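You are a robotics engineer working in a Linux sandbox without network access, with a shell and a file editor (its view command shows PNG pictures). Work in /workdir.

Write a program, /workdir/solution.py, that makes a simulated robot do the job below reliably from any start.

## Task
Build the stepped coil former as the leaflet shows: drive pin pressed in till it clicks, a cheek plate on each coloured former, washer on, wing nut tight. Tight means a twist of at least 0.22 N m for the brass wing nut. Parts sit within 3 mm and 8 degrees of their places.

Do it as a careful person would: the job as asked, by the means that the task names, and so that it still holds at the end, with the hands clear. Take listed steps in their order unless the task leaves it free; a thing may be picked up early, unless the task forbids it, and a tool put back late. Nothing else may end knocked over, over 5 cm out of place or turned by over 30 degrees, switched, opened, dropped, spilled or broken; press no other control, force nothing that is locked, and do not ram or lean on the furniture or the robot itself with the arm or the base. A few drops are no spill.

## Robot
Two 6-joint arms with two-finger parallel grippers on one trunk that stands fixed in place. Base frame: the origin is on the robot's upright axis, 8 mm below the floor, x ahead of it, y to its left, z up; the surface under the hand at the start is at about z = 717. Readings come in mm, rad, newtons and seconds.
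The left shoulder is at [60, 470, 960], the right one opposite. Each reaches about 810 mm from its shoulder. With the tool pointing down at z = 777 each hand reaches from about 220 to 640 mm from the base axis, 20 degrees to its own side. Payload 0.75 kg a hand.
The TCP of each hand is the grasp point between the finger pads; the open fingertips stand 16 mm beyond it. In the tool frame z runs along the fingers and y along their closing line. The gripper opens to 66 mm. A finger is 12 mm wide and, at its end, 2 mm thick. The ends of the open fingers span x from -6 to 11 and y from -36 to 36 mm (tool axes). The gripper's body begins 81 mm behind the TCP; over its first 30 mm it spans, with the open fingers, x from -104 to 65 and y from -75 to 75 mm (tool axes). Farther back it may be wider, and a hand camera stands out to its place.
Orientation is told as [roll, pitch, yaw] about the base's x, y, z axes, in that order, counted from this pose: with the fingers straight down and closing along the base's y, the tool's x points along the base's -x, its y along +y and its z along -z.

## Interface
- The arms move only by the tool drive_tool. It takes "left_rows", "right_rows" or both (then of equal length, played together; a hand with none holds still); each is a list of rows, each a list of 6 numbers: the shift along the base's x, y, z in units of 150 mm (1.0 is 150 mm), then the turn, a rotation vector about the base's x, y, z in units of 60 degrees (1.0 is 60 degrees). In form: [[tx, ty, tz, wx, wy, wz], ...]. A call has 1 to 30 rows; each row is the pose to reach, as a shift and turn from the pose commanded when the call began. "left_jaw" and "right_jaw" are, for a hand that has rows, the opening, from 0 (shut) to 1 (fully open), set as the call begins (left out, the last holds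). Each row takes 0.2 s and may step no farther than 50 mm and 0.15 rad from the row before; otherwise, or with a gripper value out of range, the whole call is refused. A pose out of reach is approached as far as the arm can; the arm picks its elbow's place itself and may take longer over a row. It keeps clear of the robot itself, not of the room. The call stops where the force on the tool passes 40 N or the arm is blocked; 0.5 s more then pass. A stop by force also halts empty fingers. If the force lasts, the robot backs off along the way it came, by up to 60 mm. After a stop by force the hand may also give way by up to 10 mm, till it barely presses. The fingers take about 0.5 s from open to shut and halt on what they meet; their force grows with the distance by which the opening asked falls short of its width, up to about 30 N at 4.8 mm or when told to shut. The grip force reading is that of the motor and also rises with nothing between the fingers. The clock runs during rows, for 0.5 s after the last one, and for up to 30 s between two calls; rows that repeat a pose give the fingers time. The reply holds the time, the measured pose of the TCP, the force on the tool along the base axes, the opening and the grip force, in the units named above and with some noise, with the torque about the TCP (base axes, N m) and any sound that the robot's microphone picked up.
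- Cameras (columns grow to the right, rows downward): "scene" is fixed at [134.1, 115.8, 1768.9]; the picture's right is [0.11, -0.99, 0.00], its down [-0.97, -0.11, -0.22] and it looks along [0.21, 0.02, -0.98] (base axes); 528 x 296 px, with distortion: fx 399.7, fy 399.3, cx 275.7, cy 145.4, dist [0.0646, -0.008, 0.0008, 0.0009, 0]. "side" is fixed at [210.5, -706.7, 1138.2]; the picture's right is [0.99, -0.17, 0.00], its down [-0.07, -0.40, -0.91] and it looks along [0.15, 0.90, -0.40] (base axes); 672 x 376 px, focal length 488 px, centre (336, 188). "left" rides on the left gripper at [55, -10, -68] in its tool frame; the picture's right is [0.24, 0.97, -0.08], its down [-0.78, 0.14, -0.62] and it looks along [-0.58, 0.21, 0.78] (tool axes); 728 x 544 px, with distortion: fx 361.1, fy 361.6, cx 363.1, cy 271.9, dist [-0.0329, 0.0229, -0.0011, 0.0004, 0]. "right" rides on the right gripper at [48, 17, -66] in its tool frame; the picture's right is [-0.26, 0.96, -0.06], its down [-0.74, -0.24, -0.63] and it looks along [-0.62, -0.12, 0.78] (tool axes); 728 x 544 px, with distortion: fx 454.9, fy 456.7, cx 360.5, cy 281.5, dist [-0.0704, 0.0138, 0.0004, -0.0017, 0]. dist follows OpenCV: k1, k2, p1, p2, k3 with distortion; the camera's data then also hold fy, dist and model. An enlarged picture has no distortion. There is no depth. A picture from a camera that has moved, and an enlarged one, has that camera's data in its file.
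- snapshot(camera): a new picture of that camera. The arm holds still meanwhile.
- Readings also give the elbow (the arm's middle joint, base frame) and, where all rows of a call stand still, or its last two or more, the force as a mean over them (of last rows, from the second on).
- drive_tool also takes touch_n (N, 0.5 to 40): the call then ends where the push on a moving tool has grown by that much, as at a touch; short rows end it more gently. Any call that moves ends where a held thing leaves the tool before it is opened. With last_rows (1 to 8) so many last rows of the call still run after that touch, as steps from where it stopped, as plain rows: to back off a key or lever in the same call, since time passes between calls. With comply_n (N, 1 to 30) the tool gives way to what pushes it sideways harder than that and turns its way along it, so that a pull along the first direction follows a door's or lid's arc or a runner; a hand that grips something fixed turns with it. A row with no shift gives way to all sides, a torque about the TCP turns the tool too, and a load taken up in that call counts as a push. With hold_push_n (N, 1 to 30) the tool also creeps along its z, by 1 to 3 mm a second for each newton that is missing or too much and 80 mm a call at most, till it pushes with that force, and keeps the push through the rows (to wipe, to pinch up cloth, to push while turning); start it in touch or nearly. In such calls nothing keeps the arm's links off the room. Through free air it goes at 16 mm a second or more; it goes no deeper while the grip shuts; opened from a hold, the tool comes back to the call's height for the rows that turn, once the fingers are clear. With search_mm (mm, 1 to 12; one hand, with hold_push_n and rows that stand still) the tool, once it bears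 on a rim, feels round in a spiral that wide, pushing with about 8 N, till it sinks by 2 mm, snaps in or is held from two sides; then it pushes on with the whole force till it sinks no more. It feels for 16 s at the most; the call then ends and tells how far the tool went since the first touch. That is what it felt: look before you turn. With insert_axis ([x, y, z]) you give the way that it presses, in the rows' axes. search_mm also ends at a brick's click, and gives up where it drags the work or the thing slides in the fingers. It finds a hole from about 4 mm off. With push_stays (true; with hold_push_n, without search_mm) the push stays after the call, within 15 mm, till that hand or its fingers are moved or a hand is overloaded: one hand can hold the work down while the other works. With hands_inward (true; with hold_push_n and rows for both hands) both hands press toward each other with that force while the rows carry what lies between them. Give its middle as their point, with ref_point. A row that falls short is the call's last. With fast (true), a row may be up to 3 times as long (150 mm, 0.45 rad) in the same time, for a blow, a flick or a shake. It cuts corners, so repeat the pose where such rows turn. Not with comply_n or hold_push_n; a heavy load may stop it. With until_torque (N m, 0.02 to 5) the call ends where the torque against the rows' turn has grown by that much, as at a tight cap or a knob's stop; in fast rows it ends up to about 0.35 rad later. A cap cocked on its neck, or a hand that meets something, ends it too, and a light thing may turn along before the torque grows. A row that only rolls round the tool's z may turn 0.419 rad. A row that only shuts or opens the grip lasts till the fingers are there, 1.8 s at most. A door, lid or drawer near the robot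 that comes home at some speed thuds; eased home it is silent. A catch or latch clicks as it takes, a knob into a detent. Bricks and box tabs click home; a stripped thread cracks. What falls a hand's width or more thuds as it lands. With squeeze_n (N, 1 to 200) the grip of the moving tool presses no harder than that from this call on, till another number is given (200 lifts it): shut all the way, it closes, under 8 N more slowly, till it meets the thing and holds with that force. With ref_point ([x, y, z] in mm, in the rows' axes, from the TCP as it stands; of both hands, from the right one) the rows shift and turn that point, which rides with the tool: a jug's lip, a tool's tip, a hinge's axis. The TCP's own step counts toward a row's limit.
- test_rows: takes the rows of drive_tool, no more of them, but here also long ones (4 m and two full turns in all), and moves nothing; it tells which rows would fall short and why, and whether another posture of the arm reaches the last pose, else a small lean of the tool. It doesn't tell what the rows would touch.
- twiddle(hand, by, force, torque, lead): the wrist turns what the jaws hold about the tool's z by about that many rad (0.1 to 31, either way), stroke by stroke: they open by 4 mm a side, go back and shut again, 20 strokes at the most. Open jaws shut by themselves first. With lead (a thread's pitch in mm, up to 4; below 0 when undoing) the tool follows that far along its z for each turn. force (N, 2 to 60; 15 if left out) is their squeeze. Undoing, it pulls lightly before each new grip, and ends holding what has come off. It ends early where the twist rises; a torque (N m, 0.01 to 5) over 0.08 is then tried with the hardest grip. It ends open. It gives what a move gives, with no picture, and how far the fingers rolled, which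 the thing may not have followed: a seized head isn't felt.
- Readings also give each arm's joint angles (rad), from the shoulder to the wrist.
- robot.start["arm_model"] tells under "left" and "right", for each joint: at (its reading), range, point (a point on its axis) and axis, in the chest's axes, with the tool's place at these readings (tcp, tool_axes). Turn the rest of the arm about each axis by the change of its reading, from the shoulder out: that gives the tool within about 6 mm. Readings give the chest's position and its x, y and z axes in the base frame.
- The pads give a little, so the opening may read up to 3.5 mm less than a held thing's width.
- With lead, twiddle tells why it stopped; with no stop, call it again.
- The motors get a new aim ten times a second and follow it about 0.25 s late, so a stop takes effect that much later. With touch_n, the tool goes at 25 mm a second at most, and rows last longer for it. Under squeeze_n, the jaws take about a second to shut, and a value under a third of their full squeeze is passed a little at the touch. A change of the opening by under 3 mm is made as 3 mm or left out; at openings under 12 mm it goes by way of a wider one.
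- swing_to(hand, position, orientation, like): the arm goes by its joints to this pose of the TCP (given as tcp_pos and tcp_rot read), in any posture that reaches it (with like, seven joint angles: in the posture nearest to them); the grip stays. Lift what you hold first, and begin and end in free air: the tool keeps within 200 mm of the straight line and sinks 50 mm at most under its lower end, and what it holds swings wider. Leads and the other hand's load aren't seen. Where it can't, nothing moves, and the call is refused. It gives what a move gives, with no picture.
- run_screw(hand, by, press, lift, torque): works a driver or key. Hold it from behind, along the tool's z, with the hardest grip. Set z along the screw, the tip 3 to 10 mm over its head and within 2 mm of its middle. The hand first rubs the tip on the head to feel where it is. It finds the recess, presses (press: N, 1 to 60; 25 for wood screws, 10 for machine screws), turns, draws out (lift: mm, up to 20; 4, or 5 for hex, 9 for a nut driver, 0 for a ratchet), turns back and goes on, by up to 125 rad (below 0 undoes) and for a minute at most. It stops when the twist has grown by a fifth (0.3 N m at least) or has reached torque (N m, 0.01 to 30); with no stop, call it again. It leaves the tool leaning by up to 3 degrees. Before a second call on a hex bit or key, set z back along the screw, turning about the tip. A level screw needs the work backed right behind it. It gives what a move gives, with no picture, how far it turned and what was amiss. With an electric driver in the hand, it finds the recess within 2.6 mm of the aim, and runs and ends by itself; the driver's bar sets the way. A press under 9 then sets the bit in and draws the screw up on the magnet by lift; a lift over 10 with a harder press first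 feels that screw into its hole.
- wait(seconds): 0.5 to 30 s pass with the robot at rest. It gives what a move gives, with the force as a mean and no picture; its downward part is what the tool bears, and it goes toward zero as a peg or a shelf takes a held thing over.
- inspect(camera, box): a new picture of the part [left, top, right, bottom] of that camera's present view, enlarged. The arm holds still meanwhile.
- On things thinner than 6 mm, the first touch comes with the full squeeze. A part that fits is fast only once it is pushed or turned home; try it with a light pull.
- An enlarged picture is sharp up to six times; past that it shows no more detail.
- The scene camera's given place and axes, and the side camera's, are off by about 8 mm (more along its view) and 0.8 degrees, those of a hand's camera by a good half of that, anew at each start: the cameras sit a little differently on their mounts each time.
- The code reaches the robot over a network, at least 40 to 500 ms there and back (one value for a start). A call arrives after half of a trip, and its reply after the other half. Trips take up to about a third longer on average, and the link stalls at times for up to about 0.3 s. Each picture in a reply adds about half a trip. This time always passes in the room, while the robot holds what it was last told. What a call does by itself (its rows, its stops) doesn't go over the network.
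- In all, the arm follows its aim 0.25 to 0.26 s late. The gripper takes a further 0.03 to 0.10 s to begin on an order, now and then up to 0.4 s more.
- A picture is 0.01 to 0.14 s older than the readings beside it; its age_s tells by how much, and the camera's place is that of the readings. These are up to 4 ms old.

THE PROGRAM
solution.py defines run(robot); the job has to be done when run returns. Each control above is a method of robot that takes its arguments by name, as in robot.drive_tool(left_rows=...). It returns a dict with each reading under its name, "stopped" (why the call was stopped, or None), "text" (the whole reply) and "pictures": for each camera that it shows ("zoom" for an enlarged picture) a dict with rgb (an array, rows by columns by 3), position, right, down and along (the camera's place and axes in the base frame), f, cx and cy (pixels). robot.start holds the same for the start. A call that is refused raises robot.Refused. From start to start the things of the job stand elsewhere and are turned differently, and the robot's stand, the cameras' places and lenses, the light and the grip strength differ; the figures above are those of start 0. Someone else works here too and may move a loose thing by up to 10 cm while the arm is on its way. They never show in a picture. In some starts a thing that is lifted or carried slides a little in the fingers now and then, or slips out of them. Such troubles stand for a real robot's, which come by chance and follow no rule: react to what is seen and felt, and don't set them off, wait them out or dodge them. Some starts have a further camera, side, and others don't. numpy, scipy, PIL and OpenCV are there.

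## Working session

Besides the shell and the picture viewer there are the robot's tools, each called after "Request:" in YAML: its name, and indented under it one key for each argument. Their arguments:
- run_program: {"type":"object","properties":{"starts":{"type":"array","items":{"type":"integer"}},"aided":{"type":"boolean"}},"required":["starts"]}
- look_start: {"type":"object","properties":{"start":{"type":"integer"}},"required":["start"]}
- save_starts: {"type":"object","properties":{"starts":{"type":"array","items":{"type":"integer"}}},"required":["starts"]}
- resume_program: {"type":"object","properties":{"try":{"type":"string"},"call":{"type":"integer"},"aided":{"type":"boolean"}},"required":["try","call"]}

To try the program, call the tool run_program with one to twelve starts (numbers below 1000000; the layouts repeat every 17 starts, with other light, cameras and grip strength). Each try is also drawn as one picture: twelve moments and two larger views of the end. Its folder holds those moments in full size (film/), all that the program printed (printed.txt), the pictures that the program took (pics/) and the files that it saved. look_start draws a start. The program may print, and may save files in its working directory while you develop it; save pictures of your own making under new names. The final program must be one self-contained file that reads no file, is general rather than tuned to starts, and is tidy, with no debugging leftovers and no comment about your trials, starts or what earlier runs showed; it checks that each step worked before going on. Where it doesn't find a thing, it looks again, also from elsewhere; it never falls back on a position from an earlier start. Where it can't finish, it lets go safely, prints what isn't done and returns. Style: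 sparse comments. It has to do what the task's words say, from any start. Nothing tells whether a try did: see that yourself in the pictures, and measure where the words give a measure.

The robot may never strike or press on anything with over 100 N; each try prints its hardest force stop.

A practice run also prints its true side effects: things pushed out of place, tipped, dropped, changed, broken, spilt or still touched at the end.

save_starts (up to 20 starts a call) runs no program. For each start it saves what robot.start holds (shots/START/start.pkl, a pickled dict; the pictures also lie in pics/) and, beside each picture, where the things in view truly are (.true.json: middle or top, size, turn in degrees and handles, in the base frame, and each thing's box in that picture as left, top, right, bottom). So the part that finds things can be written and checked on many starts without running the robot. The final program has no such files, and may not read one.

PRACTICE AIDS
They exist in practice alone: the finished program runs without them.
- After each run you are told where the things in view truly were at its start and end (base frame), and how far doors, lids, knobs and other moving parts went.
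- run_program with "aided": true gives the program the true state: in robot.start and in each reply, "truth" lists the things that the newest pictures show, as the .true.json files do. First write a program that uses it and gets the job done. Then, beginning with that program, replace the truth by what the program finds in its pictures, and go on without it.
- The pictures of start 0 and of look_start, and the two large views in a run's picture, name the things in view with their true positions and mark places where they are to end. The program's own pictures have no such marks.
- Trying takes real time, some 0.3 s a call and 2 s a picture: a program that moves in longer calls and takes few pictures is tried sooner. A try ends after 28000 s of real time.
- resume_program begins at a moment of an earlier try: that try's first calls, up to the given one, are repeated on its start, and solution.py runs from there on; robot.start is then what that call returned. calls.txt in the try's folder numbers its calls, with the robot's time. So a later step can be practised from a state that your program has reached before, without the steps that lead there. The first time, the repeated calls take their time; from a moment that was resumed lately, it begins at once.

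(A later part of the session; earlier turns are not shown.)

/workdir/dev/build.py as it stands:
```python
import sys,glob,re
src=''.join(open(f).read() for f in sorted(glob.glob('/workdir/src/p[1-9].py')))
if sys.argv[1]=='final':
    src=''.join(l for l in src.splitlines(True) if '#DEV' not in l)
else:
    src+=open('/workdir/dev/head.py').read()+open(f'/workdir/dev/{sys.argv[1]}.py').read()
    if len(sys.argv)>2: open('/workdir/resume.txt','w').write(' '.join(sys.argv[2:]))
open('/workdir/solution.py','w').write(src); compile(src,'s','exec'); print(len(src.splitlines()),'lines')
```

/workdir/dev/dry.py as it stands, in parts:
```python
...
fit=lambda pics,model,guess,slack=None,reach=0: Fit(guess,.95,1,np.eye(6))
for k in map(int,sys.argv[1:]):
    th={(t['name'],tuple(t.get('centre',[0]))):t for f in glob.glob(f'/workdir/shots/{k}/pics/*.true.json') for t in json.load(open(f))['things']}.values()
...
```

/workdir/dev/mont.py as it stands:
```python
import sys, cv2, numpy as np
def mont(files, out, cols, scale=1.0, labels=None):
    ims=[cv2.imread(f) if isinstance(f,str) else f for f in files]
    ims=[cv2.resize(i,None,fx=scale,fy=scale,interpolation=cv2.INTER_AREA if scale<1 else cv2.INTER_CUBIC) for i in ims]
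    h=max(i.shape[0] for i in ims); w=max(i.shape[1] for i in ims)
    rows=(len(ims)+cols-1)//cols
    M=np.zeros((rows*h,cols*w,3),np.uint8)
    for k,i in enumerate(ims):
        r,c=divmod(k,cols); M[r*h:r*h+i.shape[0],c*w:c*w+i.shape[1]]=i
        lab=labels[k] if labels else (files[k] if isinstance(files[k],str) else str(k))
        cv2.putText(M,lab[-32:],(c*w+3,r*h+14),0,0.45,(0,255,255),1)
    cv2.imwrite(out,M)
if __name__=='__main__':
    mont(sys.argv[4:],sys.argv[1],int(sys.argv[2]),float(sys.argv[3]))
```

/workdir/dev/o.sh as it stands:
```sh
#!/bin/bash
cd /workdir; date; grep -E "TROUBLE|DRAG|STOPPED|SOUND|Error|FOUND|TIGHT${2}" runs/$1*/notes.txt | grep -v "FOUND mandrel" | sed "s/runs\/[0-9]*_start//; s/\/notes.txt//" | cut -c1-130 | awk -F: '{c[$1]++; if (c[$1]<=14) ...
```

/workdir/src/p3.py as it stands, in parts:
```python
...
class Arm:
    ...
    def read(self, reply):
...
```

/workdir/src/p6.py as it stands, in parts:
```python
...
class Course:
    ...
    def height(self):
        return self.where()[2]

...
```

```bash
cd /workdir && python3 - <<'E'
s=open('dev/dry.py').read()
s=s.replace("for k in map(int,sys.argv[1:]):","Course.entered=lambda self,least: -self.height()>least\nfor k in map(int,sys.argv[1:]):",1)
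open('dev/dry.py','w').write(s)
E
diff <(sed -n '/def engage/,/def set_in_place/p' src_031/p6.py) <(sed -n '/def engage/,/def set_in_place/p' src/p6.py); grep -hE "push|TRY pin|RUB pin|home pin" runs/035*/notes.txt | head -70; python3 dev/build.py full && time python3 dev/dry.py 2
```

```text
6,8c6,7
<         pics = [self.check_load(arm)]
<         self.refresh(self.mandrel, pics)
<         push, entered = {'pin': (7, 3), 'nut': (4.5, 1.3)}.get(kind, (9, 4))
---
>         self.refresh(self.mandrel, [self.check_load(arm)])
>         gap, push, least = {'pin': (3, 4, 5.5), 'nut': (2.5, 4.5, 1.2)}.get(kind, (2.5, 8, 4))
11c10,11
<         for attempt in range(8):
---
>         for attempt in range(9):
>             course.aside = (attempt > 2) * np.array([np.cos(2.5 * attempt), np.sin(2.5 * attempt), 0])
14,15c14
<             aside = (attempt > 2) * np.array([np.cos(2.5 * attempt), np.sin(2.5 * attempt)])
<             arm.settle(course.hand(2.5, *aside), 0.6, 5, carry(arm.held, course.foot))
---
>             arm.settle(course.hand(gap), 0.6, 5, carry(arm.held, course.foot))
17c16
<             arm.move(course.hand(-push, *aside), 2, pressing=True)
---
>             arm.move(course.hand(-push), 2, pressing=True)
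19a19,25
>             elif not course.entered(least):
>                 note('RUB', kind, attempt, course.where(), arm.force)  #DEV
>                 course.stir(1.6)
>             for force in (5, 7, 9) if kind == 'pin' else ():
>                 if force == 5 or course.height() < -1.5:
>                     course.press(force)
>                     note('   push', force, course.where())  #DEV
21c27,28
<             if course.height() < -entered and norm(course.where()[:2]) < (1.5 if kind == 'nut' else 4):
---
>             if course.entered(least):
>                 course.aside = np.zeros(3)
22a30,31
>             if kind == 'pin':
>                 arm.held = arm.held @ shift(z=-max(course.height() + 0.5, 0))
73 TRY pin 0 [ 5.44 -1.11 11.83] [ 9.99 -1.46 11.1 ] [-1.7 -1.9 15.6]
82 TRY pin 1 [ 1.04 -0.26  7.44] [ 6.5  -0.54  6.78] [-2.  -4.4 16.4]
91 TRY pin 2 [2.08 0.33 7.69] [ 0.62  0.49 -5.53] [ 3.3  4.3 18.8]
77 TRY pin 0 [ 3.88 -2.39  8.79] [ 7.7  -2.22  8.51] [-3.  -4.9 13.1]
86 TRY pin 1 [-2.95  1.24  0.62] [ 1.44  0.23 -0.96] [-3.8 -7.5  7.5]
95 TRY pin 2 [-4.51  0.48 -0.09] [0.9  0.39 0.27] [-4.5 -9.3  3.4]
104 TRY pin 3 [-2.26  3.21  2.87] [2.6  2.06 2.1 ] [-2.2 -2.5  5. ]
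113 TRY pin 4 [-3.55  0.88  2.02] [-0.06 -0.74  1.99] [-4.3 -7.3  6.7]
119 TRY pin 5 [-1.77  0.09  1.67] [ 1.05  0.58 -1.54] [-4.3 -7.6  2.6]
127 TRY pin 6 [-3.2   0.64  2.33] [0.26 0.26 2.13] [0.6 0.6 4.9]
134 TRY pin 7 [-2.28 -1.09  3.21] [ 2.74 -2.63  1.92] [-0.9 -2.   3.8]
182 TRY pin 0 [ 0.66 -1.07  4.46] [ 1.43 -1.83 -2.98] [1.1 0.2 1.8]
191 TRY pin 1 [-0.75  1.55  2.45] [-0.64  0.37 -4.51] [ 0.1 -2.4  2.2]
196 home pin [ -0.72   0.   -13.42] -13.803
72 TRY pin 0 [0.   0.31 2.83] [ 0.33  0.1  -4.55] [1.3 0.7 4.7]
77 home pin [ 2.35  0.23 -9.83] -13.675
72 TRY pin 0 [-0.02  0.11  1.55] [ 0.48 -0.21 -6.07] [0.4 0.4 4. ]
77 home pin [  0.59   0.33 -10.71] -13.413
74 TRY pin 0 [ 0.24 -0.31  3.22] [ 0.05 -0.41 -3.95] [-2.  -1.2  2.1]
79 home pin [-0.95 -0.2  -9.23] -13.573
101 TRY pin 0 [0.31 0.31 2.53] [ 1.21 -2.86  2.29] [-1.5 -1.9 11.7]
110 TRY pin 1 [-1.71  2.31  2.2 ] [ 1.54 -1.43  2.01] [-4.5 -5.2  9. ]
119 TRY pin 2 [-2.86  2.74  2.69] [0.79 0.4  1.76] [-2.  -3.4 10.4]
126 TRY pin 3 [-2.07  2.42  1.86] [-0.76  0.55  1.74] [-0.9 -3.4  8.4]
132 TRY pin 4 [-2.41  2.03  2.91] [-1.35 -0.08  1.41] [-3.8 -6.1 11.4]
141 TRY pin 5 [0.79 0.45 3.74] [ 1.1  -1.07 -2.98] [1.3 2.2 5.9]
149 TRY pin 6 [-2.18  3.22  2.06] [1.94 1.21 1.46] [0.6 1.8 9.3]
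157 TRY pin 7 [-1.67  0.99  1.83] [ 0.73 -0.62  1.35] [-1.4 -4.   9.6]
182 TRY pin 0 [-0.76 -0.35  1.86] [ 0.88  1.16 -2.77] [-2.1 -3.7  6.6]
188 TRY pin 1 [-0.3  -0.93  1.56] [ 0.16 -0.14 -4.29] [-2.6 -4.6  6. ]
193 home pin [-0.04 -0.25 -6.89] -13.18
79 TRY pin 0 [ 0.65 -0.89  2.02] [-1.83 -0.31 -0.76] [-5.5 -7.1  4.9]
88 TRY pin 1 [1.7  0.   0.87] [-1.75  0.7  -0.74] [-3.8 -6.9  5.6]
96 TRY pin 2 [ 1.43 -0.19  2.74] [ 0.13 -0.11 -0.57] [ 0.  -1.2  4.7]
105 TRY pin 3 [2.44 0.23 1.92] [ 0.69  0.36 -0.98] [-1.1 -2.   5.3]
114 TRY pin 4 [ 0.61 -0.08  3.06] [-1.9   2.06 -1.13] [-4.9 -7.5  4.9]
123 TRY pin 5 [ 4.54 -1.57  1.09] [ 2.26  0.03 -0.95] [-0.4 -0.5  4.3]
132 TRY pin 6 [ 0.27 -0.33  1.66] [-0.28  0.2  -3.53] [-4.7 -5.4  3.6]
137 home pin [ 0.99 -0.57 -9.12] -12.951
1744 lines
DONE
2 [606] [994.9000000000004]
real	0m53.382s
user	0m53.189s
sys	0m0.368s
```

Request:
run_program:
  starts: [2,47,48,35,49,52]

```text
start 2: the program ran to its end; ended at 964 s after 424 calls; force stops 0; side effects: none; picture: runs/036_start2/film.png
truly, at the start (base frame, mm): mandrel foot middle [431.0, 135.0, 766.0], turned -161.0 degrees; white former middle [309.0, -35.0, 721.0], turned -101.0 degrees; brown cheek plate middle [435.0, 495.0, 726.0], turned -8.0 degrees; blue former middle [425.0, -35.0, 721.0], turned 23.0 degrees; brown cheek plate middle [423.0, 411.0, 726.0], turned -8.0 degrees; green former middle [322.0, -131.0, 721.0], turned 87.0 degrees; brown cheek plate middle [411.0, 327.0, 726.0], turned -8.0 degrees; yellow former middle [360.0, -225.0, 721.0], turned -3.0 degrees; brown cheek plate middle [317.0, 515.0, 726.0], turned -5.0 degrees; red former middle [379.0, -111.0, 721.0], turned -122.0 degrees; brown cheek plate middle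 [304.0, 431.0, 726.0], turned 157.0 degrees; wide washer middle [293.0, 342.0, 726.0], turned -89.0 degrees; drive pin middle [308.0, -202.0, 759.0], turned 127.0 degrees; brass wing nut middle [280.0, -209.0, 725.0], turned 79.0 degrees; former board middle [344.0, -108.0, 722.0], turned -97.0 degrees; cheek board middle [365.0, 419.0, 716.0], turned -98.0 degrees
truly, at the end (base frame, mm): mandrel foot middle [301.0, 96.0, 766.0], turned -135.0 degrees; white former middle [309.0, -35.0, 721.0], turned -101.0 degrees; brown cheek plate middle [435.0, 495.0, 726.0], turned -8.0 degrees; blue former middle [425.0, -35.0, 721.0], turned 23.0 degrees; brown cheek plate middle [423.0, 411.0, 726.0], turned -8.0 degrees; green former middle [322.0, -131.0, 721.0], turned 87.0 degrees; brown cheek plate middle [411.0, 327.0, 726.0], turned -8.0 degrees; yellow former middle [360.0, -225.0, 721.0], turned -3.0 degrees; brown cheek plate middle [317.0, 515.0, 726.0], turned -5.0 degrees; red former middle [379.0, -111.0, 721.0], turned -122.0 degrees; brown cheek plate middle [304.0, 431.0, 726.0], turned 157.0 degrees; wide washer middle [293.0, 342.0, 726.0], turned -89.0 degrees; drive pin middle [286.0, 33.0, 732.0], turned -14.0 degrees; brass wing nut middle [280.0, -209.0, 725.0], turned 79.0 degrees; cheek board middle [365.0, 419.0, 716.0], turned -98.0 degrees; copper wire middle [665.0, 484.0, 716.0]
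ion.py", line 1366, in install
    self.fetch(thing)
    ~~~~~~~~~~^^^^^^^
  File "solution.py", line 1459, in fetch
    self.take(thing, plan)
    ~~~~~~~~~^^^^^^^^^^^^^
  File "solution.py", line 1173, in take
    self.grasp(thing, plan)
    ~~~~~~~~~~^^^^^^^^^^^^^
  File "solution.py", line 1159, in grasp
    self.refresh(thing, pics, 0.45 if kind == 'pin' else 0.55)
    ~~~~~~~~~~~~^^^^^^^^^^^^^^^^^^^^^^^^^^^^^^^^^^^^^^^^^^^^^^
  File "solution.py", line 1147, in refresh
    raise Trouble(f'the {NAMES[thing.kind]} is not where it was')
<run_path>.Trouble: the drive pin is not where it was

start 47: the program ran to its end; ended at 1588 s after 831 calls; force stops 0; side effects: none; picture: runs/036_start47/film.png
truly, at the start (base frame, mm): mandrel foot middle [371.0, 163.0, 775.0], turned 122.0 degrees; white former middle [327.0, 18.0, 728.0], turned -153.0 degrees; brown cheek plate middle [339.0, 535.0, 732.0], turned 5.0 degrees; blue former middle [449.0, 24.0, 728.0], turned -180.0 degrees; brown cheek plate middle [346.0, 450.0, 732.0], turned 5.0 degrees; green former middle [399.0, -210.0, 725.0], turned -161.0 degrees; brown cheek plate middle [353.0, 366.0, 732.0], turned 5.0 degrees; yellow former middle [412.0, -137.0, 728.0], turned 107.0 degrees; brown cheek plate middle [224.0, 527.0, 732.0], turned 12.0 degrees; red former middle [410.0, -78.0, 728.0], turned 179.0 degrees; brown cheek plate middle [231.0, 440.0, 732.0], turned -10.0 degrees; wide washer middle [233.0, 356.0, 732.0], turned -95.0 degrees; drive pin middle [339.0, -171.0, 768.0], turned -96.0 degrees; brass wing nut middle [330.0, -66.0, 733.0], turned 79.0 degrees; former board middle [373.0, -61.0, 729.0], turned -91.0 degrees; cheek board middle [286.0, 446.0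, 723.0], turned -85.0 degrees
truly, at the end (base frame, mm): mandrel foot middle [289.0, 151.0, 775.0], turned 136.0 degrees; white former middle [289.0, 151.0, 750.0], turned 135.0 degrees; brown cheek plate middle [289.0, 151.0, 819.0], turned -46.0 degrees; blue former middle [289.0, 152.0, 765.0], turned 135.0 degrees; brown cheek plate middle [289.0, 152.0, 788.0], turned -45.0 degrees; green former middle [289.0, 152.0, 780.0], turned -45.0 degrees; brown cheek plate middle [289.0, 152.0, 757.0], turned -45.0 degrees; yellow former middle [289.0, 151.0, 796.0], turned -45.0 degrees; brown cheek plate middle [289.0, 151.0, 803.0], turned -46.0 degrees; red former middle [289.0, 152.0, 811.0], turned 134.0 degrees; brown cheek plate middle [289.0, 152.0, 773.0], turned -45.0 degrees; wide washer middle [289.0, 151.0, 822.0], turned -104.0 degrees; drive pin middle [275.0, 165.0, 776.0], turned 32.0 degrees; brass wing nut middle [289.0, 152.0, 834.0], turned 71.0 degrees; cheek board middle [286.0, 445.0, 723.0], turned -85.0 degrees; copper wire middle [584.0, 590.0, 723.0]
DONE

start 48: the program ran to its end; ended at 1668 s after 896 calls; force stops 0; side effects: none; picture: runs/036_start48/film.png
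truly, at the start (base frame, mm): mandrel foot middle [340.0, 129.0, 762.0], turned 4.0 degrees; white former middle [361.0, -6.0, 716.0], turned 139.0 degrees; brown cheek plate middle [357.0, 494.0, 721.0], turned 2.0 degrees; blue former middle [260.0, -25.0, 716.0], turned 55.0 degrees; brown cheek plate middle [360.0, 405.0, 721.0], turned 2.0 degrees; green former middle [287.0, -240.0, 714.0], turned 81.0 degrees; brown cheek plate middle [364.0, 317.0, 721.0], turned 2.0 degrees; yellow former middle [356.0, -238.0, 709.0], turned -175.0 degrees; brown cheek plate middle [241.0, 489.0, 721.0], turned -18.0 degrees; red former middle [346.0, -72.0, 716.0], turned -171.0 degrees; brown cheek plate middle [241.0, 402.0, 721.0], turned 167.0 degrees; wide washer middle [243.0, 312.0, 720.0], turned 73.0 degrees; drive pin middle [293.0, -194.0, 754.0], turned -105.0 degrees; brass wing nut middle [236.0, -196.0, 721.0], turned 82.0 degrees; former board middle [319.0, -97.0, 717.0], turned -88.0 degrees; cheek board middle [300.0, 403.0, 711.0], turned -88.0 degrees
truly, at the end (base frame, mm): mandrel foot middle [285.0, 82.0, 762.0], turned -5.0 degrees; white former middle [286.0, 82.0, 737.0], turned 175.0 degrees; brown cheek plate middle [285.0, 83.0, 803.0], turned -8.0 degrees; blue former middle [285.0, 82.0, 752.0], turned 175.0 degrees; brown cheek plate middle [285.0, 82.0, 774.0], turned -4.0 degrees; green former middle [286.0, 82.0, 766.0], turned 175.0 degrees; brown cheek plate middle [285.0, 82.0, 744.0], turned -5.0 degrees; yellow former middle [285.0, 82.0, 781.0], turned -4.0 degrees; brown cheek plate middle [285.0, 82.0, 788.0], turned -5.0 degrees; red former middle [285.0, 82.0, 796.0], turned 174.0 degrees; brown cheek plate middle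 [286.0, 82.0, 759.0], turned 175.0 degrees; wide washer middle [285.0, 83.0, 806.0], turned 42.0 degrees; drive pin middle [304.0, 81.0, 762.0], turned 118.0 degrees; brass wing nut middle [285.0, 82.0, 818.0], turned 68.0 degrees; cheek board middle [300.0, 403.0, 711.0], turned -88.0 degrees; copper wire middle [570.0, 544.0, 712.0]
DONE

start 35: the program ran to its end; ended at 1837 s after 836 calls; force stops 0; side effects: none; picture: runs/036_start35/film.png
truly, at the start (base frame, mm): mandrel foot middle [371.0, 20.0, 772.0], turned 25.0 degrees; white former middle [260.0, -163.0, 727.0], turned 10.0 degrees; brown cheek plate middle [364.0, 360.0, 732.0], turned 3.0 degrees; blue former middle [268.0, -267.0, 727.0], turned 78.0 degrees; brown cheek plate middle [368.0, 274.0, 732.0], turned 3.0 degrees; green former middle [347.0, -181.0, 727.0], turned 23.0 degrees; brown cheek plate middle [372.0, 188.0, 732.0], turned 3.0 degrees; yellow former middle [352.0, -341.0, 727.0], turned 130.0 degrees; brown cheek plate middle [240.0, 356.0, 732.0], turned 10.0 degrees; red former middle [386.0, -259.0, 727.0], turned 63.0 degrees; brown cheek plate middle [242.0, 264.0, 732.0], turned 167.0 degrees; wide washer middle [245.0, 182.0, 731.0], turned 111.0 degrees; drive pin middle [247.0, -316.0, 765.0], turned 88.0 degrees; brass wing nut middle [196.0, -320.0, 731.0], turned -179.0 degrees; former board middle [300.0, -247.0, 728.0], turned -92.0 degrees; coil former leaflet middle [648.0, -65.0, 847.0], turned -93.0 degrees
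truly, at the end (base frame, mm): mandrel foot middle [336.0, -4.0, 772.0], turned 3.0 degrees; white former middle [336.0, -4.0, 747.0], turned 3.0 degrees; brown cheek plate middle [336.0, -4.0, 799.0], turned 3.0 degrees; blue former middle [336.0, -4.0, 762.0], turned 3.0 degrees; brown cheek plate middle [336.0, -4.0, 769.0], turned 3.0 degrees; green former middle [336.0, -4.0, 777.0], turned 3.0 degrees; brown cheek plate middle [336.0, -4.0, 755.0], turned 3.0 degrees; yellow former middle [336.0, -4.0, 791.0], turned -177.0 degrees; brown cheek plate middle [336.0, -3.0, 814.0], turned 4.0 degrees; red former middle [336.0, -3.0, 806.0], turned 3.0 degrees; brown cheek plate middle [336.0, -4.0, 784.0], turned -177.0 degrees; wide washer middle [336.0, -4.0, 817.0], turned -3.0 degrees; drive pin middle [355.0, -2.0, 772.0], turned -133.0 degrees; brass wing nut middle [336.0, -4.0, 828.0], turned 167.0 degrees; cheek board middle [311.0, 267.0, 722.0], turned -90.0 degrees; former board middle [300.0, -247.0, 728.0], turned -92.0 degrees
DONE

start 49: the program ran to its end; ended at 1700 s after 804 calls; force stops 0; side effects: none; picture: runs/036_start49/film.png
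truly, at the start (base frame, mm): mandrel foot middle [471.0, 150.0, 775.0], turned -22.0 degrees; white former middle [303.0, 21.0, 726.0], turned -48.0 degrees; brown cheek plate middle [413.0, 534.0, 731.0], turned 0.0 degrees; blue former middle [426.0, 4.0, 726.0], turned -92.0 degrees; brown cheek plate middle [413.0, 444.0, 731.0], turned 0.0 degrees; green former middle [310.0, -69.0, 726.0], turned -54.0 degrees; brown cheek plate middle [413.0, 355.0, 731.0], turned 0.0 degrees; yellow former middle [380.0, -123.0, 726.0], turned -154.0 degrees; brown cheek plate middle [289.0, 536.0, 731.0], turned -168.0 degrees; red former middle [411.0, -67.0, 726.0], turned 142.0 degrees; brown cheek plate middle [289.0, 443.0, 731.0], turned 15.0 degrees; wide washer middle [284.0, 355.0, 731.0], turned -94.0 degrees; drive pin middle [327.0, -153.0, 767.0], turned -134.0 degrees; brass wing nut middle [358.0, -179.0, 731.0], turned 0.0 degrees; former board middle [358.0, -66.0, 727.0], turned -90.0 degrees; cheek board middle [349.0, 444.0, 721.0], turned -90.0 degrees
truly, at the end (base frame, mm): mandrel foot middle [471.0, 150.0, 775.0], turned -22.0 degrees; white former middle [470.0, 150.0, 748.0], turned -22.0 degrees; brown cheek plate middle [470.0, 150.0, 804.0], turned -22.0 degrees; blue former middle [470.0, 150.0, 764.0], turned -22.0 degrees; brown cheek plate middle [470.0, 150.0, 772.0], turned -22.0 degrees; green former middle [470.0, 150.0, 780.0], turned -21.0 degrees; brown cheek plate middle [470.0, 150.0, 756.0], turned -22.0 degrees; yellow former middle [471.0, 150.0, 796.0], turned -22.0 degrees; brown cheek plate middle [470.0, 150.0, 820.0], turned 157.0 degrees; red former middle [471.0, 150.0, 812.0], turned 158.0 degrees; brown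 cheek plate middle [471.0, 150.0, 788.0], turned -22.0 degrees; wide washer middle [470.0, 150.0, 823.0], turned -123.0 degrees; drive pin middle [489.0, 142.0, 776.0], turned 149.0 degrees; brass wing nut middle [471.0, 150.0, 836.0], turned 45.0 degrees; cheek board middle [349.0, 444.0, 721.0], turned -90.0 degrees; copper wire middle [625.0, 569.0, 721.0]
DONE

start 52: the program ran to its end; ended at 2231 s after 1101 calls; force stops 1, the hardest at 40 N; side effects: none; picture: runs/036_start52/film.png
truly, at the start (base frame, mm): mandrel foot middle [371.0, 20.0, 772.0], turned 25.0 degrees; white former middle [260.0, -163.0, 727.0], turned 10.0 degrees; brown cheek plate middle [364.0, 360.0, 732.0], turned 3.0 degrees; blue former middle [268.0, -267.0, 727.0], turned 78.0 degrees; brown cheek plate middle [368.0, 274.0, 732.0], turned 3.0 degrees; green former middle [347.0, -181.0, 727.0], turned 23.0 degrees; brown cheek plate middle [372.0, 188.0, 732.0], turned 3.0 degrees; yellow former middle [352.0, -341.0, 727.0], turned 130.0 degrees; brown cheek plate middle [240.0, 356.0, 732.0], turned 10.0 degrees; red former middle [386.0, -259.0, 727.0], turned 63.0 degrees; brown cheek plate middle [242.0, 264.0, 732.0], turned 167.0 degrees; wide washer middle [245.0, 182.0, 731.0], turned 111.0 degrees; drive pin middle [247.0, -316.0, 765.0], turned 88.0 degrees; brass wing nut middle [196.0, -320.0, 731.0], turned -179.0 degrees; former board middle [300.0, -247.0, 728.0], turned -92.0 degrees; cheek board middle [305.0, 271.0, 722.0], turned -87.0 degrees
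truly, at the end (base frame, mm): mandrel foot middle [331.0, 6.0, 772.0], turned 74.0 degrees; white former middle [331.0, 5.0, 747.0], turned -103.0 degrees; brown cheek plate middle [331.0, 5.0, 799.0], turned 88.0 degrees; blue former middle [331.0, 5.0, 762.0], turned 81.0 degrees; brown cheek plate middle [331.0, 5.0, 769.0], turned 83.0 degrees; green former middle [331.0, 5.0, 777.0], turned 84.0 degrees; brown cheek plate middle [331.0, 5.0, 755.0], turned 80.0 degrees; yellow former middle [331.0, 5.0, 791.0], turned -93.0 degrees; brown cheek plate middle [331.0, 5.0, 814.0], turned 92.0 degrees; red former middle [331.0, 5.0, 806.0], turned 90.0 degrees; brown cheek plate middle [331.0, 5.0, 784.0], turned 86.0 degrees; wide washer middle [331.0, 5.0, 817.0], turned -99.0 degrees; drive pin middle [333.0, 23.0, 773.0], turned -27.0 degrees; brass wing nut middle [331.0, 6.0, 828.0], turned -85.0 degrees; cheek board middle [304.0, 270.0, 722.0], turned -87.0 degrees; former board middle [300.0, -247.0, 728.0], turned -92.0 degrees
DONE
```

```bash
cd /workdir && dev/o.sh 036
```

```text
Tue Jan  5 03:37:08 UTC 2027
2:48 DRAG [-135.23  -36.23    0.  ] True
2:173 TROUBLE the drive pin has not clicked
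2:187 FOUND pin [289.    78.84 798.77] 0.075 0.829
2:235 TROUBLE the drive pin has not clicked
2:249 FOUND pin [284.97  42.44 802.55] 0.001 0.621
2:260 TROUBLE the fingers did not get the drive pin
2:297 FOUND pin [306.88 137.97 801.63] 0.002 0.675
2:300 TROUBLE the drive pin is not where it was
2:339 FOUND pin [369.78  97.62 801.33] 0.001 0.735
2:342 TROUBLE the drive pin is not where it was
2:369 FOUND pin [366.24  94.5  803.31] 0.001 0.672
2:372 TROUBLE the drive pin is not where it was
2:399 FOUND pin [371.98  99.69 801.24] 0.002 0.705
2:402 TROUBLE the drive pin is not where it was
35:63 FOUND nut [ 192.3  -321.24  733.42] 0.0 0.854
35:65 DRAG [-25.98 -15.     0.  ] True
35:144 SOUND snap
35:615 STOPPED stopped in row 4 (right hand): the held thing left the tool; the commanded pose is now the measured one
35:615 TROUBLE the wing nut slipped out of the fingers
35:629 FOUND nut [ 220.77 -312.03  733.62] 0.0 0.883
35:832 TIGHT [0.07 0.18 0.22 0.31 0.42]
47:49 DRAG [-79.32 -10.44   0.  ] True
47:127 SOUND snap
47:423 STOPPED stopped in row 7 (right hand): the held thing left the tool; the commanded pose is now the measured one
47:423 TROUBLE the yellow former slipped out of the fingers
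47:440 FOUND yellow [343.67   0.38 733.45] 0.0 1.0
47:826 TIGHT [0.04 0.24 0.3  0.35 0.49]
48:48 DRAG [-42.43 -42.43   0.  ] True
48:133 SOUND snap
48:639 TROUBLE the wing nut is not where it was
48:657 FOUND nut [ 235.94 -196.07  720.  ] 0.0 0.867
48:891 TIGHT [0.04 0.24 0.28 0.39 0.51]
49:117 SOUND snap
49:800 TIGHT [ 0.   -0.03  0.    0.02  0.49]
52:178 FOUND nut [ 192.1  -321.33  731.34] 0.001 0.722
52:184 FOUND cheek [245.69 261.75 733.52] 0.0 0.994
52:185 DRAG [-25.98 -15.     0.  ] True
52:215 TROUBLE the drive pin is not where it was
52:227 FOUND pin [ 242.63 -318.9   810.27] 0.002 0.7
52:282 SOUND snap
52:389 TROUBLE the white former is not where it was
52:403 FOUND white [ 241.26 -190.85  733.68] 0.0 1.0
52:822 STOPPED stopped in row 5 (right hand): the held thing left the tool; the commanded pose is now the measured one
52:822 TROUBLE the wing nut slipped out of the fingers
52:835 FOUND nut [ 216.19 -320.33  731.81] 0.066 0.771
52:1026 STOPPED stopped in row 3 (right hand): the force on the tool passed its limit at 40 N (the readings are from after the sto
52:1026 TROUBLE the right arm was stopped: stopped in row 3 (right hand): the force on the tool passed its limit at 40 N (the read
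52:1040 FOUND nut [331.51   2.03 829.85] 0.001 0.853
NUT 73 low [0.62 0.69 0.74 0.74 0.74] med 0.84
held cheek 83 low [0.78 0.82 0.9  0.9  0.91] med 0.99
held former 85 low [0.71 0.96 0.96 0.97 0.98] med 1.0
held nut 24 low [0.69 0.69 0.7  0.72 0.74] med 0.79
held pin 26 low [0.74 0.75 0.75 0.79 0.82] med 0.89
held washer 15 low [0.81 0.82 0.82 0.83 0.84] med 0.86
pin top 21 low [0.55 0.67 0.69 0.69 0.72] med 0.89
refresh cheek 50 low [0.71 0.91 0.91 0.94 0.94] med 0.99
refresh cheek seated 25 low [0.72 0.75 0.76 0.79 0.79] med 0.82
refresh former 68 low [0.54 0.69 0.77 0.98 0.98] med 1.0
refresh former seated 25 low [0.67 0.7  0.74 0.74 0.75] med 0.82
refresh mandrel 161 low [0.53 0.55 0.57 0.62 0.72] med 0.87
refresh mandrel seated 12 low [0.71 0.83 0.85 0.85 0.88] med 0.89
refresh nut 19 low [0.47 0.7  0.73 0.76 0.81] med 0.85
refresh pin 22 low [0.14 0.19 0.19 0.2  0.24] med 0.77
refresh washer 10 low [0.93 0.94 0.96 0.96 0.99] med 0.99
refresh washer seated 5 low [0.78 0.84 0.88 0.91 0.91] med 0.88
witness 12 low [0.84 0.85 0.85 0.86 0.87] med 0.88
{'pin': [7, 2, 1, 1, 1], 'former': [25, 1], 'stir': [47], 'cheek': [25, 1, 1], 'washer': [5], 'nut': [5]}
{'former': [1.77, 2.82, 4.37], 'pin': [0.77, 2.24, 3.35], 'cheek': [3.7, 1.3, 1.41], 'washer': [2.33, 0.97, 0.87], 'nut': [2.81, 4.14, 3.05]}
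```

```bash
cd /workdir && grep -vE "settle|^[0-9]+ cal " runs/036_start2/notes.txt | cut -c1-170 | sed -n 5,150p
```

```text
45 table 708.222 [('white', [308.0, -35.0, 727.0], True), ('green', [322.0, -131.0, 727.0], True), ('yellow', [360.0, -224.0, 727.0], True), ('red', [378.0, -111.0, 727.0
45 CHECKPOINT survey t 106.2 cpu 46.664
48 plan mandrel 0.386 left tilt 0.0 23.291 0
48 DRAG [-135.23  -36.23    0.  ] True
51 refresh mandrel 0.938 0.907 [ 0.16 -0.26  0.27 -0.02  0.05 -0.  ]
53 refresh mandrel 0.937 0.907 [-0.05  0.01 -0.11 -0.04 -0.03  0.04]
57 at grip [-0.17  0.08  0.17]
58 width 9.0 9.291
59 drag [-2.37  1.63 -0.04] [0. 0. 0.] [12.3 -6.3 -8.6] 9.0
60 drag [-15.74   6.62   0.54] [-11.15  -5.25   0.  ] [13.  -1.  -5.8] 9.0
61 drag [-54.83 -23.24   0.25] [-22.46 -19.11  -0.  ] [ 4.6  1.1 -2.1] 9.0
62 drag [-55.66 -22.52   0.19] [-8.2  -6.74 -0.  ] [10.3 -8.2 -6.5] 9.0
63 drag [-64.46 -14.78   0.38] [-6.63  1.29 -0.  ] [11.3 -7.7 -7.5] 9.0
64 drag [-72.44 -13.18   0.28] [-9.79 -2.05 -0.  ] [10.2 -2.1 -7. ] 9.0
65 drag [-99.63 -26.75   0.16] [-18.49 -10.61  -0.  ] [ 8.4 -0.4 -5.2] 9.0
66 drag [-99.89 -26.7    0.13] [-13.52  -9.23  -0.  ] [12.3 -2.  -5.9] 9.0
67 drag [-124.7   -33.15    0.47] [-21.8  -11.51  -0.  ] [ 9.4  0.6 -4.3] 9.0
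68 drag [-133.85  -35.37    0.58] [-18.81 -10.97  -0.  ] [ 9.5  0.9 -2.2] 9.0
77 spot mandrel [299.62  95.94 735.9 ] [0.99, 0.99, 0.99, 0.99, 0.99, 0.99]
77 FOUND mandrel [299.62  95.94 735.9 ] 0.002 0.987
80 plan pin 1.578 right tilt 0.25 19.575 0
82 refresh pin 0.8 0.625 [ 0.18 -0.14  0.59 -0.01 -0.03  0.15]
84 refresh pin 0.773 0.975 [-0.19 -0.32 -0.86  0.04  0.11  0.08]
88 at grip [-0.45  0.45  0.94]
89 width 4.3 5.575
91 held pin 0.894 0.588 [ 0.12 -0.1  -0.   -0.26 -1.68 -0.  ] w 4.3
96 held pin 0.891 0.575 [ 1.67 -0.02  0.   -0.91 -3.31  0.  ] w 4.3
96 refresh mandrel 0.969 0.492 [-0.3   0.15  0.15  0.07  0.03  0.22]
100 witness 0.883 1.0 [ 0.37 -0.31 -0.37 -0.15 -0.2  -0.23]
101 held pin 0.75 0.6 [-1.64  0.42 -0.09  0.08  6.78  0.17] w 4.3
106 RUB pin 0 [ 1.86  0.64 -0.02] [-4.2 -8.2  3.8]
108    push 5 [ 0.33  0.18 -0.12]
108 TRY pin 0 [ 0.11 -0.38  3.7 ] [ 0.33  0.18 -0.12] [-2.3 -5.2  8.2]
110 witness 0.887 0.995 [ 0.29 -0.27 -0.31 -0.17 -0.22 -0.25]
111 held pin 0.74 0.6 [ 0.34  0.14 -0.   -0.17  0.95  0.  ] w 4.3
115 RUB pin 1 [ 1.36 -0.6  -0.37] [0.3 0.8 3.9]
117    push 5 [-0.18  0.04 -0.68]
117 TRY pin 1 [-0.22 -0.07  3.03] [-0.18  0.04 -0.68] [-0.7 -0.9  7.3]
119 witness 0.884 0.972 [ 0.33 -0.38 -0.37 -0.17 -0.2  -0.29]
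120 held pin 0.854 0.6 [ 0.41  0.28  1.16  0.63 -2.97 -0.  ] w 4.3
126 RUB pin 2 [ 2.64 -0.77 -0.81] [-0.2  1.6  3.6]
128    push 5 [ 0.65 -0.74 -1.11]
128 TRY pin 2 [0.88 1.83 3.76] [ 0.65 -0.74 -1.11] [1.  2.3 8.3]
130 witness 0.873 1.0 [ 0.35 -0.38 -0.34 -0.19 -0.2  -0.28]
131 held pin 0.827 0.625 [-0.34 -0.1   0.    0.41 -1.86 -0.  ] w 4.3
137 RUB pin 3 [ 3.5   1.75 -0.27] [0.5 1.5 2. ]
139    push 5 [-0.59  1.03 -1.47]
139 TRY pin 3 [0.78 0.95 2.53] [-0.59  1.03 -1.47] [-1.  -3.4  6.7]
141 witness 0.88 0.977 [ 0.39 -0.34 -0.39 -0.17 -0.19 -0.3 ]
142 held pin 0.959 0.613 [ 0.04  0.24  0.   -0.05 -1.21  0.  ] w 4.3
148 RUB pin 4 [-0.75 -0.14 -2.57] [ 0.  -0.3  2.4]
150    push 5 [-2.66 -0.33 -6.78]
151    push 7 [-3.6  -0.39 -9.08]
152    push 9 [-1.9  -0.07 -9.49]
152 TRY pin 4 [ 0.4  -0.97  1.93] [-1.9  -0.07 -9.49] [-0.9  0.7 10.9]
153 home pin [-1.76 -0.01 -9.39] -13.007
162 refresh mandrel 0.875 0.953 [ 0.26  0.    0.29 -0.01 -0.11 -0.16]
162 pin top 0.694 1.0 [ 3.66 -0.11  2.89]
170 press 4 [-3.24 -1.37  0.14] [0.4 0.6 1.3]
171 press 6 [-1.12  2.32 -4.39] [ 0.7 -1.5  2.2]
173 TROUBLE the drive pin has not clicked
181 spot mandrel [299.63  95.88 735.7 ] [0.94, 0.94, 0.94, 0.94, 0.94, 0.94]
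181 FOUND mandrel [299.63  95.88 735.7 ] 0.002 0.943
187 spot pin [289.    78.84 798.77] [0.83, 0.4, 0.34, 0.26]
187 FOUND pin [289.    78.84 798.77] 0.075 0.829
188 plan pin 2.623 left tilt 0.25 19.575 0
191 refresh pin 0.775 1.0 [-0.    0.2  -0.53 -0.06  0.22 -0.03]
193 refresh pin 0.806 1.0 [-0.64 -1.32  0.46  0.74 -0.52 -0.35]
198 at grip [0.77 0.06 0.83]
199 width 4.3 5.575
201 held pin 0.857 0.263 [-1.2   0.16 -3.87  0.34 -2.13  0.  ] w 4.3
205 held pin 0.75 0.15 [ 4.85 -0.02  2.69 -0.   -0.47 -0.  ] w 4.3
205 refresh mandrel 0.931 0.884 [0.09 0.02 0.59 0.01 0.04 0.03]
209 witness 0.856 0.811 [-0.25  0.23 -0.1   0.3  -0.    0.01]
210 held pin 0.821 0.588 [-3.35 -0.28  1.17 -0.02  2.06  0.01] w 4.3
212 RUB pin 0 [-1.85 -1.05 -4.1 ] [-1.2  0.2  1.6]
214    push 5 [ -3.61  -2.22 -15.88]
215    push 7 [ -2.54  -1.25 -16.8 ]
216    push 9 [ -1.96  -0.96 -16.92]
216 TRY pin 0 [0.09 0.16 3.35] [ -1.96  -0.96 -16.92] [-1.1  1.4 15. ]
217 home pin [ -1.21  -0.47 -16.75] -13.007
225 refresh mandrel 0.922 0.953 [-0.09  0.06  0.13  0.09 -0.04  0.03]
225 pin top 0.55 1.0 [ 0.77 -0.31 -3.79]
233 press 4 [-1.78  0.72 -6.88] [ 0.9 -1.9  1.5]
235 TROUBLE the drive pin has not clicked
243 spot mandrel [299.57  95.98 735.55] [0.98, 0.98, 0.97, 0.97, 0.97, 0.97]
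243 FOUND mandrel [299.57  95.98 735.55] 0.002 0.976
249 spot pin [284.97  42.44 802.55] [0.62, 0.6, 0.59, 0.54, 0.5]
249 FOUND pin [284.97  42.44 802.55] 0.001 0.621
250 plan pin 0.529 left tilt 0.0 19.575 0
252 refresh pin 0.525 1.0 [-0.03  1.18 -0.15 -0.01  0.01 -0.15]
254 refresh pin 0.475 1.0 [ 0.25 -0.03 -0.98  0.02 -0.08  0.23]
258 at grip [ 0.6  -0.47  1.26]
259 width 0.0 5.575
260 TROUBLE the fingers did not get the drive pin
268 spot mandrel [299.56  96.1  735.62] [0.97, 0.97, 0.97, 0.97, 0.97, 0.97]
268 FOUND mandrel [299.56  96.1  735.62] 0.002 0.97
274 spot pin [286.29  83.17 812.71] [0.57, 0.55, 0.54, 0.36, 0.29, 0.27]
283 spot pin [285.91  83.03 811.24] [0.59, 0.35, 0.33, 0.29, 0.28, 0.26]
289 spot pin [285.03  29.82 801.63] [0.54, 0.48, 0.46, 0.44, 0.43, 0.43]
297 spot pin [306.88 137.97 801.63] [0.68, 0.47, 0.43, 0.42, 0.4]
297 FOUND pin [306.88 137.97 801.63] 0.002 0.675
298 plan pin 0.539 left tilt 0.0 19.575 0
300 refresh pin 0.237 1.0 [-0.41 -0.85  0.06 -0.   -0.02  0.05]
300 TROUBLE the drive pin is not where it was
306 spot mandrel [299.67  96.14 735.7 ] [0.97, 0.97, 0.97, 0.97, 0.97, 0.97]
306 FOUND mandrel [299.67  96.14 735.7 ] 0.002 0.966
312 spot pin [284.61  38.33 798.6 ] [0.58, 0.58, 0.58, 0.56, 0.55, 0.5]
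318 spot pin [221.41  35.55 802.81] [0.4, 0.33, 0.31, 0.28, 0.28, 0.25]
326 spot pin [284.98  52.69 799.33] [0.5, 0.48, 0.47, 0.46, 0.45, 0.43]
333 spot pin [306.47 137.41 803.08] [0.58, 0.46, 0.37]
339 spot pin [369.78  97.62 801.33] [0.74, 0.62, 0.56, 0.56, 0.55, 0.55]
339 FOUND pin [369.78  97.62 801.33] 0.001 0.735
340 plan pin 0.529 left tilt 0.0 19.575 0
342 refresh pin 0.188 1.0 [ 0.66 -1.89  0.03 -0.01  0.    0.09]
342 TROUBLE the drive pin is not where it was
348 spot mandrel [299.68  95.99 735.58] [0.97, 0.97, 0.97, 0.97, 0.97, 0.97]
348 FOUND mandrel [299.68  95.99 735.58] 0.002 0.971
354 spot pin [341.12 103.82 804.57] [0.55, 0.46, 0.46, 0.43, 0.37, 0.35]
362 spot pin [285.61  30.36 801.87] [0.47, 0.46, 0.46, 0.44, 0.43, 0.43]
369 spot pin [366.24  94.5  803.31] [0.67, 0.63, 0.61, 0.6, 0.57, 0.24]
369 FOUND pin [366.24  94.5  803.31] 0.001 0.672
370 plan pin 0.53 left tilt 0.0 19.575 0
372 refresh pin 0.138 1.0 [ 0.91 -0.04  0.04  0.   -0.    0.07]
372 TROUBLE the drive pin is not where it was
378 spot mandrel [299.66  95.95 735.54] [0.97, 0.97, 0.97, 0.97, 0.97, 0.97]
378 FOUND mandrel [299.66  95.95 735.54] 0.002 0.973
384 spot pin [339.27 101.64 802.67] [0.47, 0.44, 0.44, 0.41, 0.3, 0.28]
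392 spot pin [302.24  29.62 795.89] [0.45, 0.45, 0.42, 0.42, 0.37, 0.23]
399 spot pin [371.98  99.69 801.24] [0.71, 0.69, 0.67, 0.6, 0.59, 0.54]
399 FOUND pin [371.98  99.69 801.24] 0.002 0.705
400 plan pin 0.53 left tilt 0.0 19.575 0
402 refresh pin 0.188 1.0 [-0.95 -1.97  0.17  0.    0.   -0.09]
402 TROUBLE the drive pin is not where it was
408 spot mandrel [299.66  96.05 735.84] [0.97, 0.97, 0.97, 0.97, 0.97, 0.97]
408 FOUND mandrel [299.66  96.05 735.84] 0.002 0.973
414 spot pin [336.16 -19.57 800.06] [0.47, 0.46, 0.42, 0.42, 0.38]
420 spot pin [365.55  93.94 802.73] [0.65, 0.65, 0.61, 0.61, 0.55, 0.21]
420 FOUND pin [365.55  93.94 802.73] 0.0 0.653
421 plan pin 0.53 left tilt 0.0 19.575 0
423 refresh pin 0.2 1.0 [-0.46 -1.56  0.04  0.   -0.    0.09]
423 TROUBLE the drive pin is not where it was
424 Traceback (most recent call last):
  File "solution.py", line 1735, in run
    main(restore(robot, Job) if robot.start.get('clock', 1) > 0 else Job(robot))
    ~~~~^^^^^^^^^^^^^^^^^^^^^^^^^^^^^^^^^^^^^^^^^^^^^^^^^^^^^^^^^^^^^^^^^^^^^^^^
```

```bash
cd /workdir && cat dev/sh.py; grep -vE "settle|^[0-9]+ cal | drag |spot" runs/036_start52/notes.txt | cut -c1-150 | awk '$1>=205 && $1<=440'
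```

```text
import sys,pickle,cv2,re
from mont import mont
L=[e for e in pickle.load(open(f'/workdir/runs/{sys.argv[1]}/log.pkl','rb')) if e['tag']=='show']
a,b=map(int,sys.argv[2].split('-')); pat=sys.argv[3] if len(sys.argv)>3 else ''
L=[e for e in L if a<=e['call']<=b and re.search(pat,e['name'])]; print(len(L)); L=L[:20]
cols=1 if len(L)<2 else 2 if len(L)<5 else 3 if len(L)<10 else 4 if len(L)<13 else 5
mont([cv2.imdecode(e['jpg'],1) for e in L],'/workdir/v/m1.png',cols,min(1,1400/728/cols),[f"{e['call']} {e['name']}" for e in L])
212 FOUND mandrel [345.69  -2.33 741.57] 0.001 0.976
213 plan pin 1.162 right tilt 0.0 19.552 0
215 refresh pin 0.325 1.0 [-1.38 -1.18 -0.08  0.05  0.01  0.  ]
215 TROUBLE the drive pin is not where it was
221 FOUND mandrel [345.57  -2.36 741.77] 0.001 0.989
227 FOUND pin [ 242.63 -318.9   810.27] 0.002 0.7
228 plan pin 1.092 right tilt 0.0 19.552 0
230 refresh pin 0.738 1.0 [ 0.35  0.05 -0.07  0.01 -0.01 -0.58]
232 refresh pin 0.762 1.0 [ 0.18 -0.15 -0.5   0.08 -0.02 -0.49]
235 at grip [0.05 0.04 0.25]
236 width 4.0 5.552
238 held pin 0.907 0.537 [-1.13  0.2   0.    0.09  0.9   0.  ] w 4.0
243 held pin 0.833 0.525 [-0.08 -0.02 -0.   -0.41 -1.29 -0.  ] w 4.0
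243 refresh mandrel 0.946 0.763 [-0.13 -0.49  1.25  0.06  0.02  0.1 ]
247 witness 0.883 0.963 [ 0.    1.4  -1.24 -0.06 -0.02 -0.1 ]
248 held pin 0.933 0.6 [ 0.71 -0.2  -0.    0.09  0.47 -0.  ] w 4.0
254 RUB pin 0 [-0.63  0.11 -2.67] [-2.3 -3.1  4. ]
256    push 5 [ 0.32 -0.14 -7.05]
257    push 7 [ 0.22  0.06 -7.22]
258    push 9 [ 0.14  0.27 -8.03]
258 TRY pin 0 [ 0.18 -0.88  1.98] [ 0.14  0.27 -8.03] [-0.6 -0.1 12.1]
259 home pin [ 0.31  0.47 -7.7 ] -12.954
272 refresh mandrel 0.903 0.855 [ 0.03  0.25 -0.56 -0.01  0.02  0.05]
272 pin top 0.956 1.0 [-0.13 -0.35  3.96]
277 press 4 [0.48 0.81 4.44] [2.  3.4 7.7]
278 press 6 [0.38 0.63 4.43] [ 4.6  6.3 10.9]
279 press 10 [-0.01  0.02  4.26] [2.  2.5 8.6]
280 press 14 [-0.7  -1.1   3.81] [-2.1 -2.5 14.1]
281 press 18 [ 0.28 -0.28  3.27] [ 3.6  5.2 16.8]
282 SOUND snap
282 press 22 [-0.8  -1.3  -0.66] [ 2.5  3.8 19.3]
294 refresh mandrel 0.901 0.865 [ 0.14 -0.02  0.21 -0.05 -0.01 -0.05]
294 pin top 0.925 1.0 [-1.23 -1.13 -0.28]
305 straight [ -0.97  -0.92 -10.08] 4.2
317 refresh mandrel 0.9 0.856 [-0.02  0.1   0.01  0.04  0.02  0.01]
317 pin top 0.931 1.0 [-0.88 -0.23 -0.56]
325 straight [-0.   -0.04 -7.65] 4.2
337 refresh mandrel 0.927 0.86 [-0.14 -0.13 -0.43  0.03 -0.04 -0.12]
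337 pin top 0.938 1.0 [ 1.06  0.24 -1.1 ]
347 straight [ -1.2   -1.25 -10.57] 4.2
359 refresh mandrel 0.921 0.855 [ 0.18  0.1   0.61 -0.04 -0.02  0.17]
359 pin top 0.887 1.0 [-1.24 -0.59  0.03]
370 straight [ 0.4   0.15 -6.8 ] 4.2
382 refresh mandrel 0.902 0.851 [ 0.19  0.01  0.15 -0.02  0.09 -0.11]
382 pin top 0.9 1.0 [-0.82 -0.04 -0.42]
382 CHECKPOINT pin t 910.0 cpu 115.381
383 plan white 0.618 right tilt 0.0 56.564 0
387 refresh white 1.0 0.892 [-0.01  0.17 -0.15  0.   -0.01 -0.01]
389 refresh white 0.535 0.892 [ 0.   -0.   -0.01  0.   -0.01  0.  ]
389 TROUBLE the white former is not where it was
397 FOUND mandrel [345.48  -2.53 742.  ] 0.001 0.88
403 FOUND white [ 241.26 -190.85  733.68] 0.0 1.0
404 REFUSED [ 243.89 -184.85  742.49] fall short: row 6 (row 6: the arm would meet the robot's body; short by 14.0 mm and 0.0 rad; no clear posture re
405 plan white 0.935 right tilt 0.0 56.564 1
409 refresh white 1.0 0.883 [ 0.81 -0.08 -0.46 -0.   -0.   -0.03]
411 refresh white 1.0 0.892 [-0.05  0.16 -0.22  0.02 -0.01 -0.  ]
414 at grip [ 0.59 -0.48  1.17]
415 width 41.5 42.564
417 held white 1.0 0.808 [-0.31  0.06 -0.35  0.    0.08  0.06] w 41.5
422 held white 1.0 0.808 [-0.03  0.    0.01 -0.    0.09 -0.02] w 41.5
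422 refresh mandrel 0.964 0.327 [ 0.11  0.19 -0.31  0.07  0.04 -0.06]
424 held white 1.0 0.808 [-0.   -0.   -0.   -0.02 -0.02  0.  ] w 41.5
427 TRY white 0 [-0.24  0.18  3.14] [ 0.17  0.32 -6.51] [0.1 1.4 2.4]
428    down -20.513 [  0.44   0.21 -14.71] [-1.  -1.4  8.3]
429 STIR 1 [ -0.77  -0.61 -20.48] [-4.4 -6.   0.8]
430    down -34.477 [  0.08  -0.   -33.23] [0.9 0.1 0.5]
431    down -48.477 [  0.12  -0.12 -44.97] [1.2 1.  2.3]
432    down -62.477 [  0.15  -0.23 -61.34] [0.  0.1 1.5]
433    down -76.477 [  0.01  -0.02 -74.85] [ 0.3 -0.4  2.7]
434    down -90.477 [ -0.27  -0.51 -88.08] [-2.5 -4.5  5.8]
436 home white [ -0.48  -0.49 -87.92] -88.551
439 refresh white 0.819 0.875 [-0.42 -0.47  1.37  0.   -0.01  0.17]
439 CHECKPOINT white t 1027.9 cpu 121.735
```

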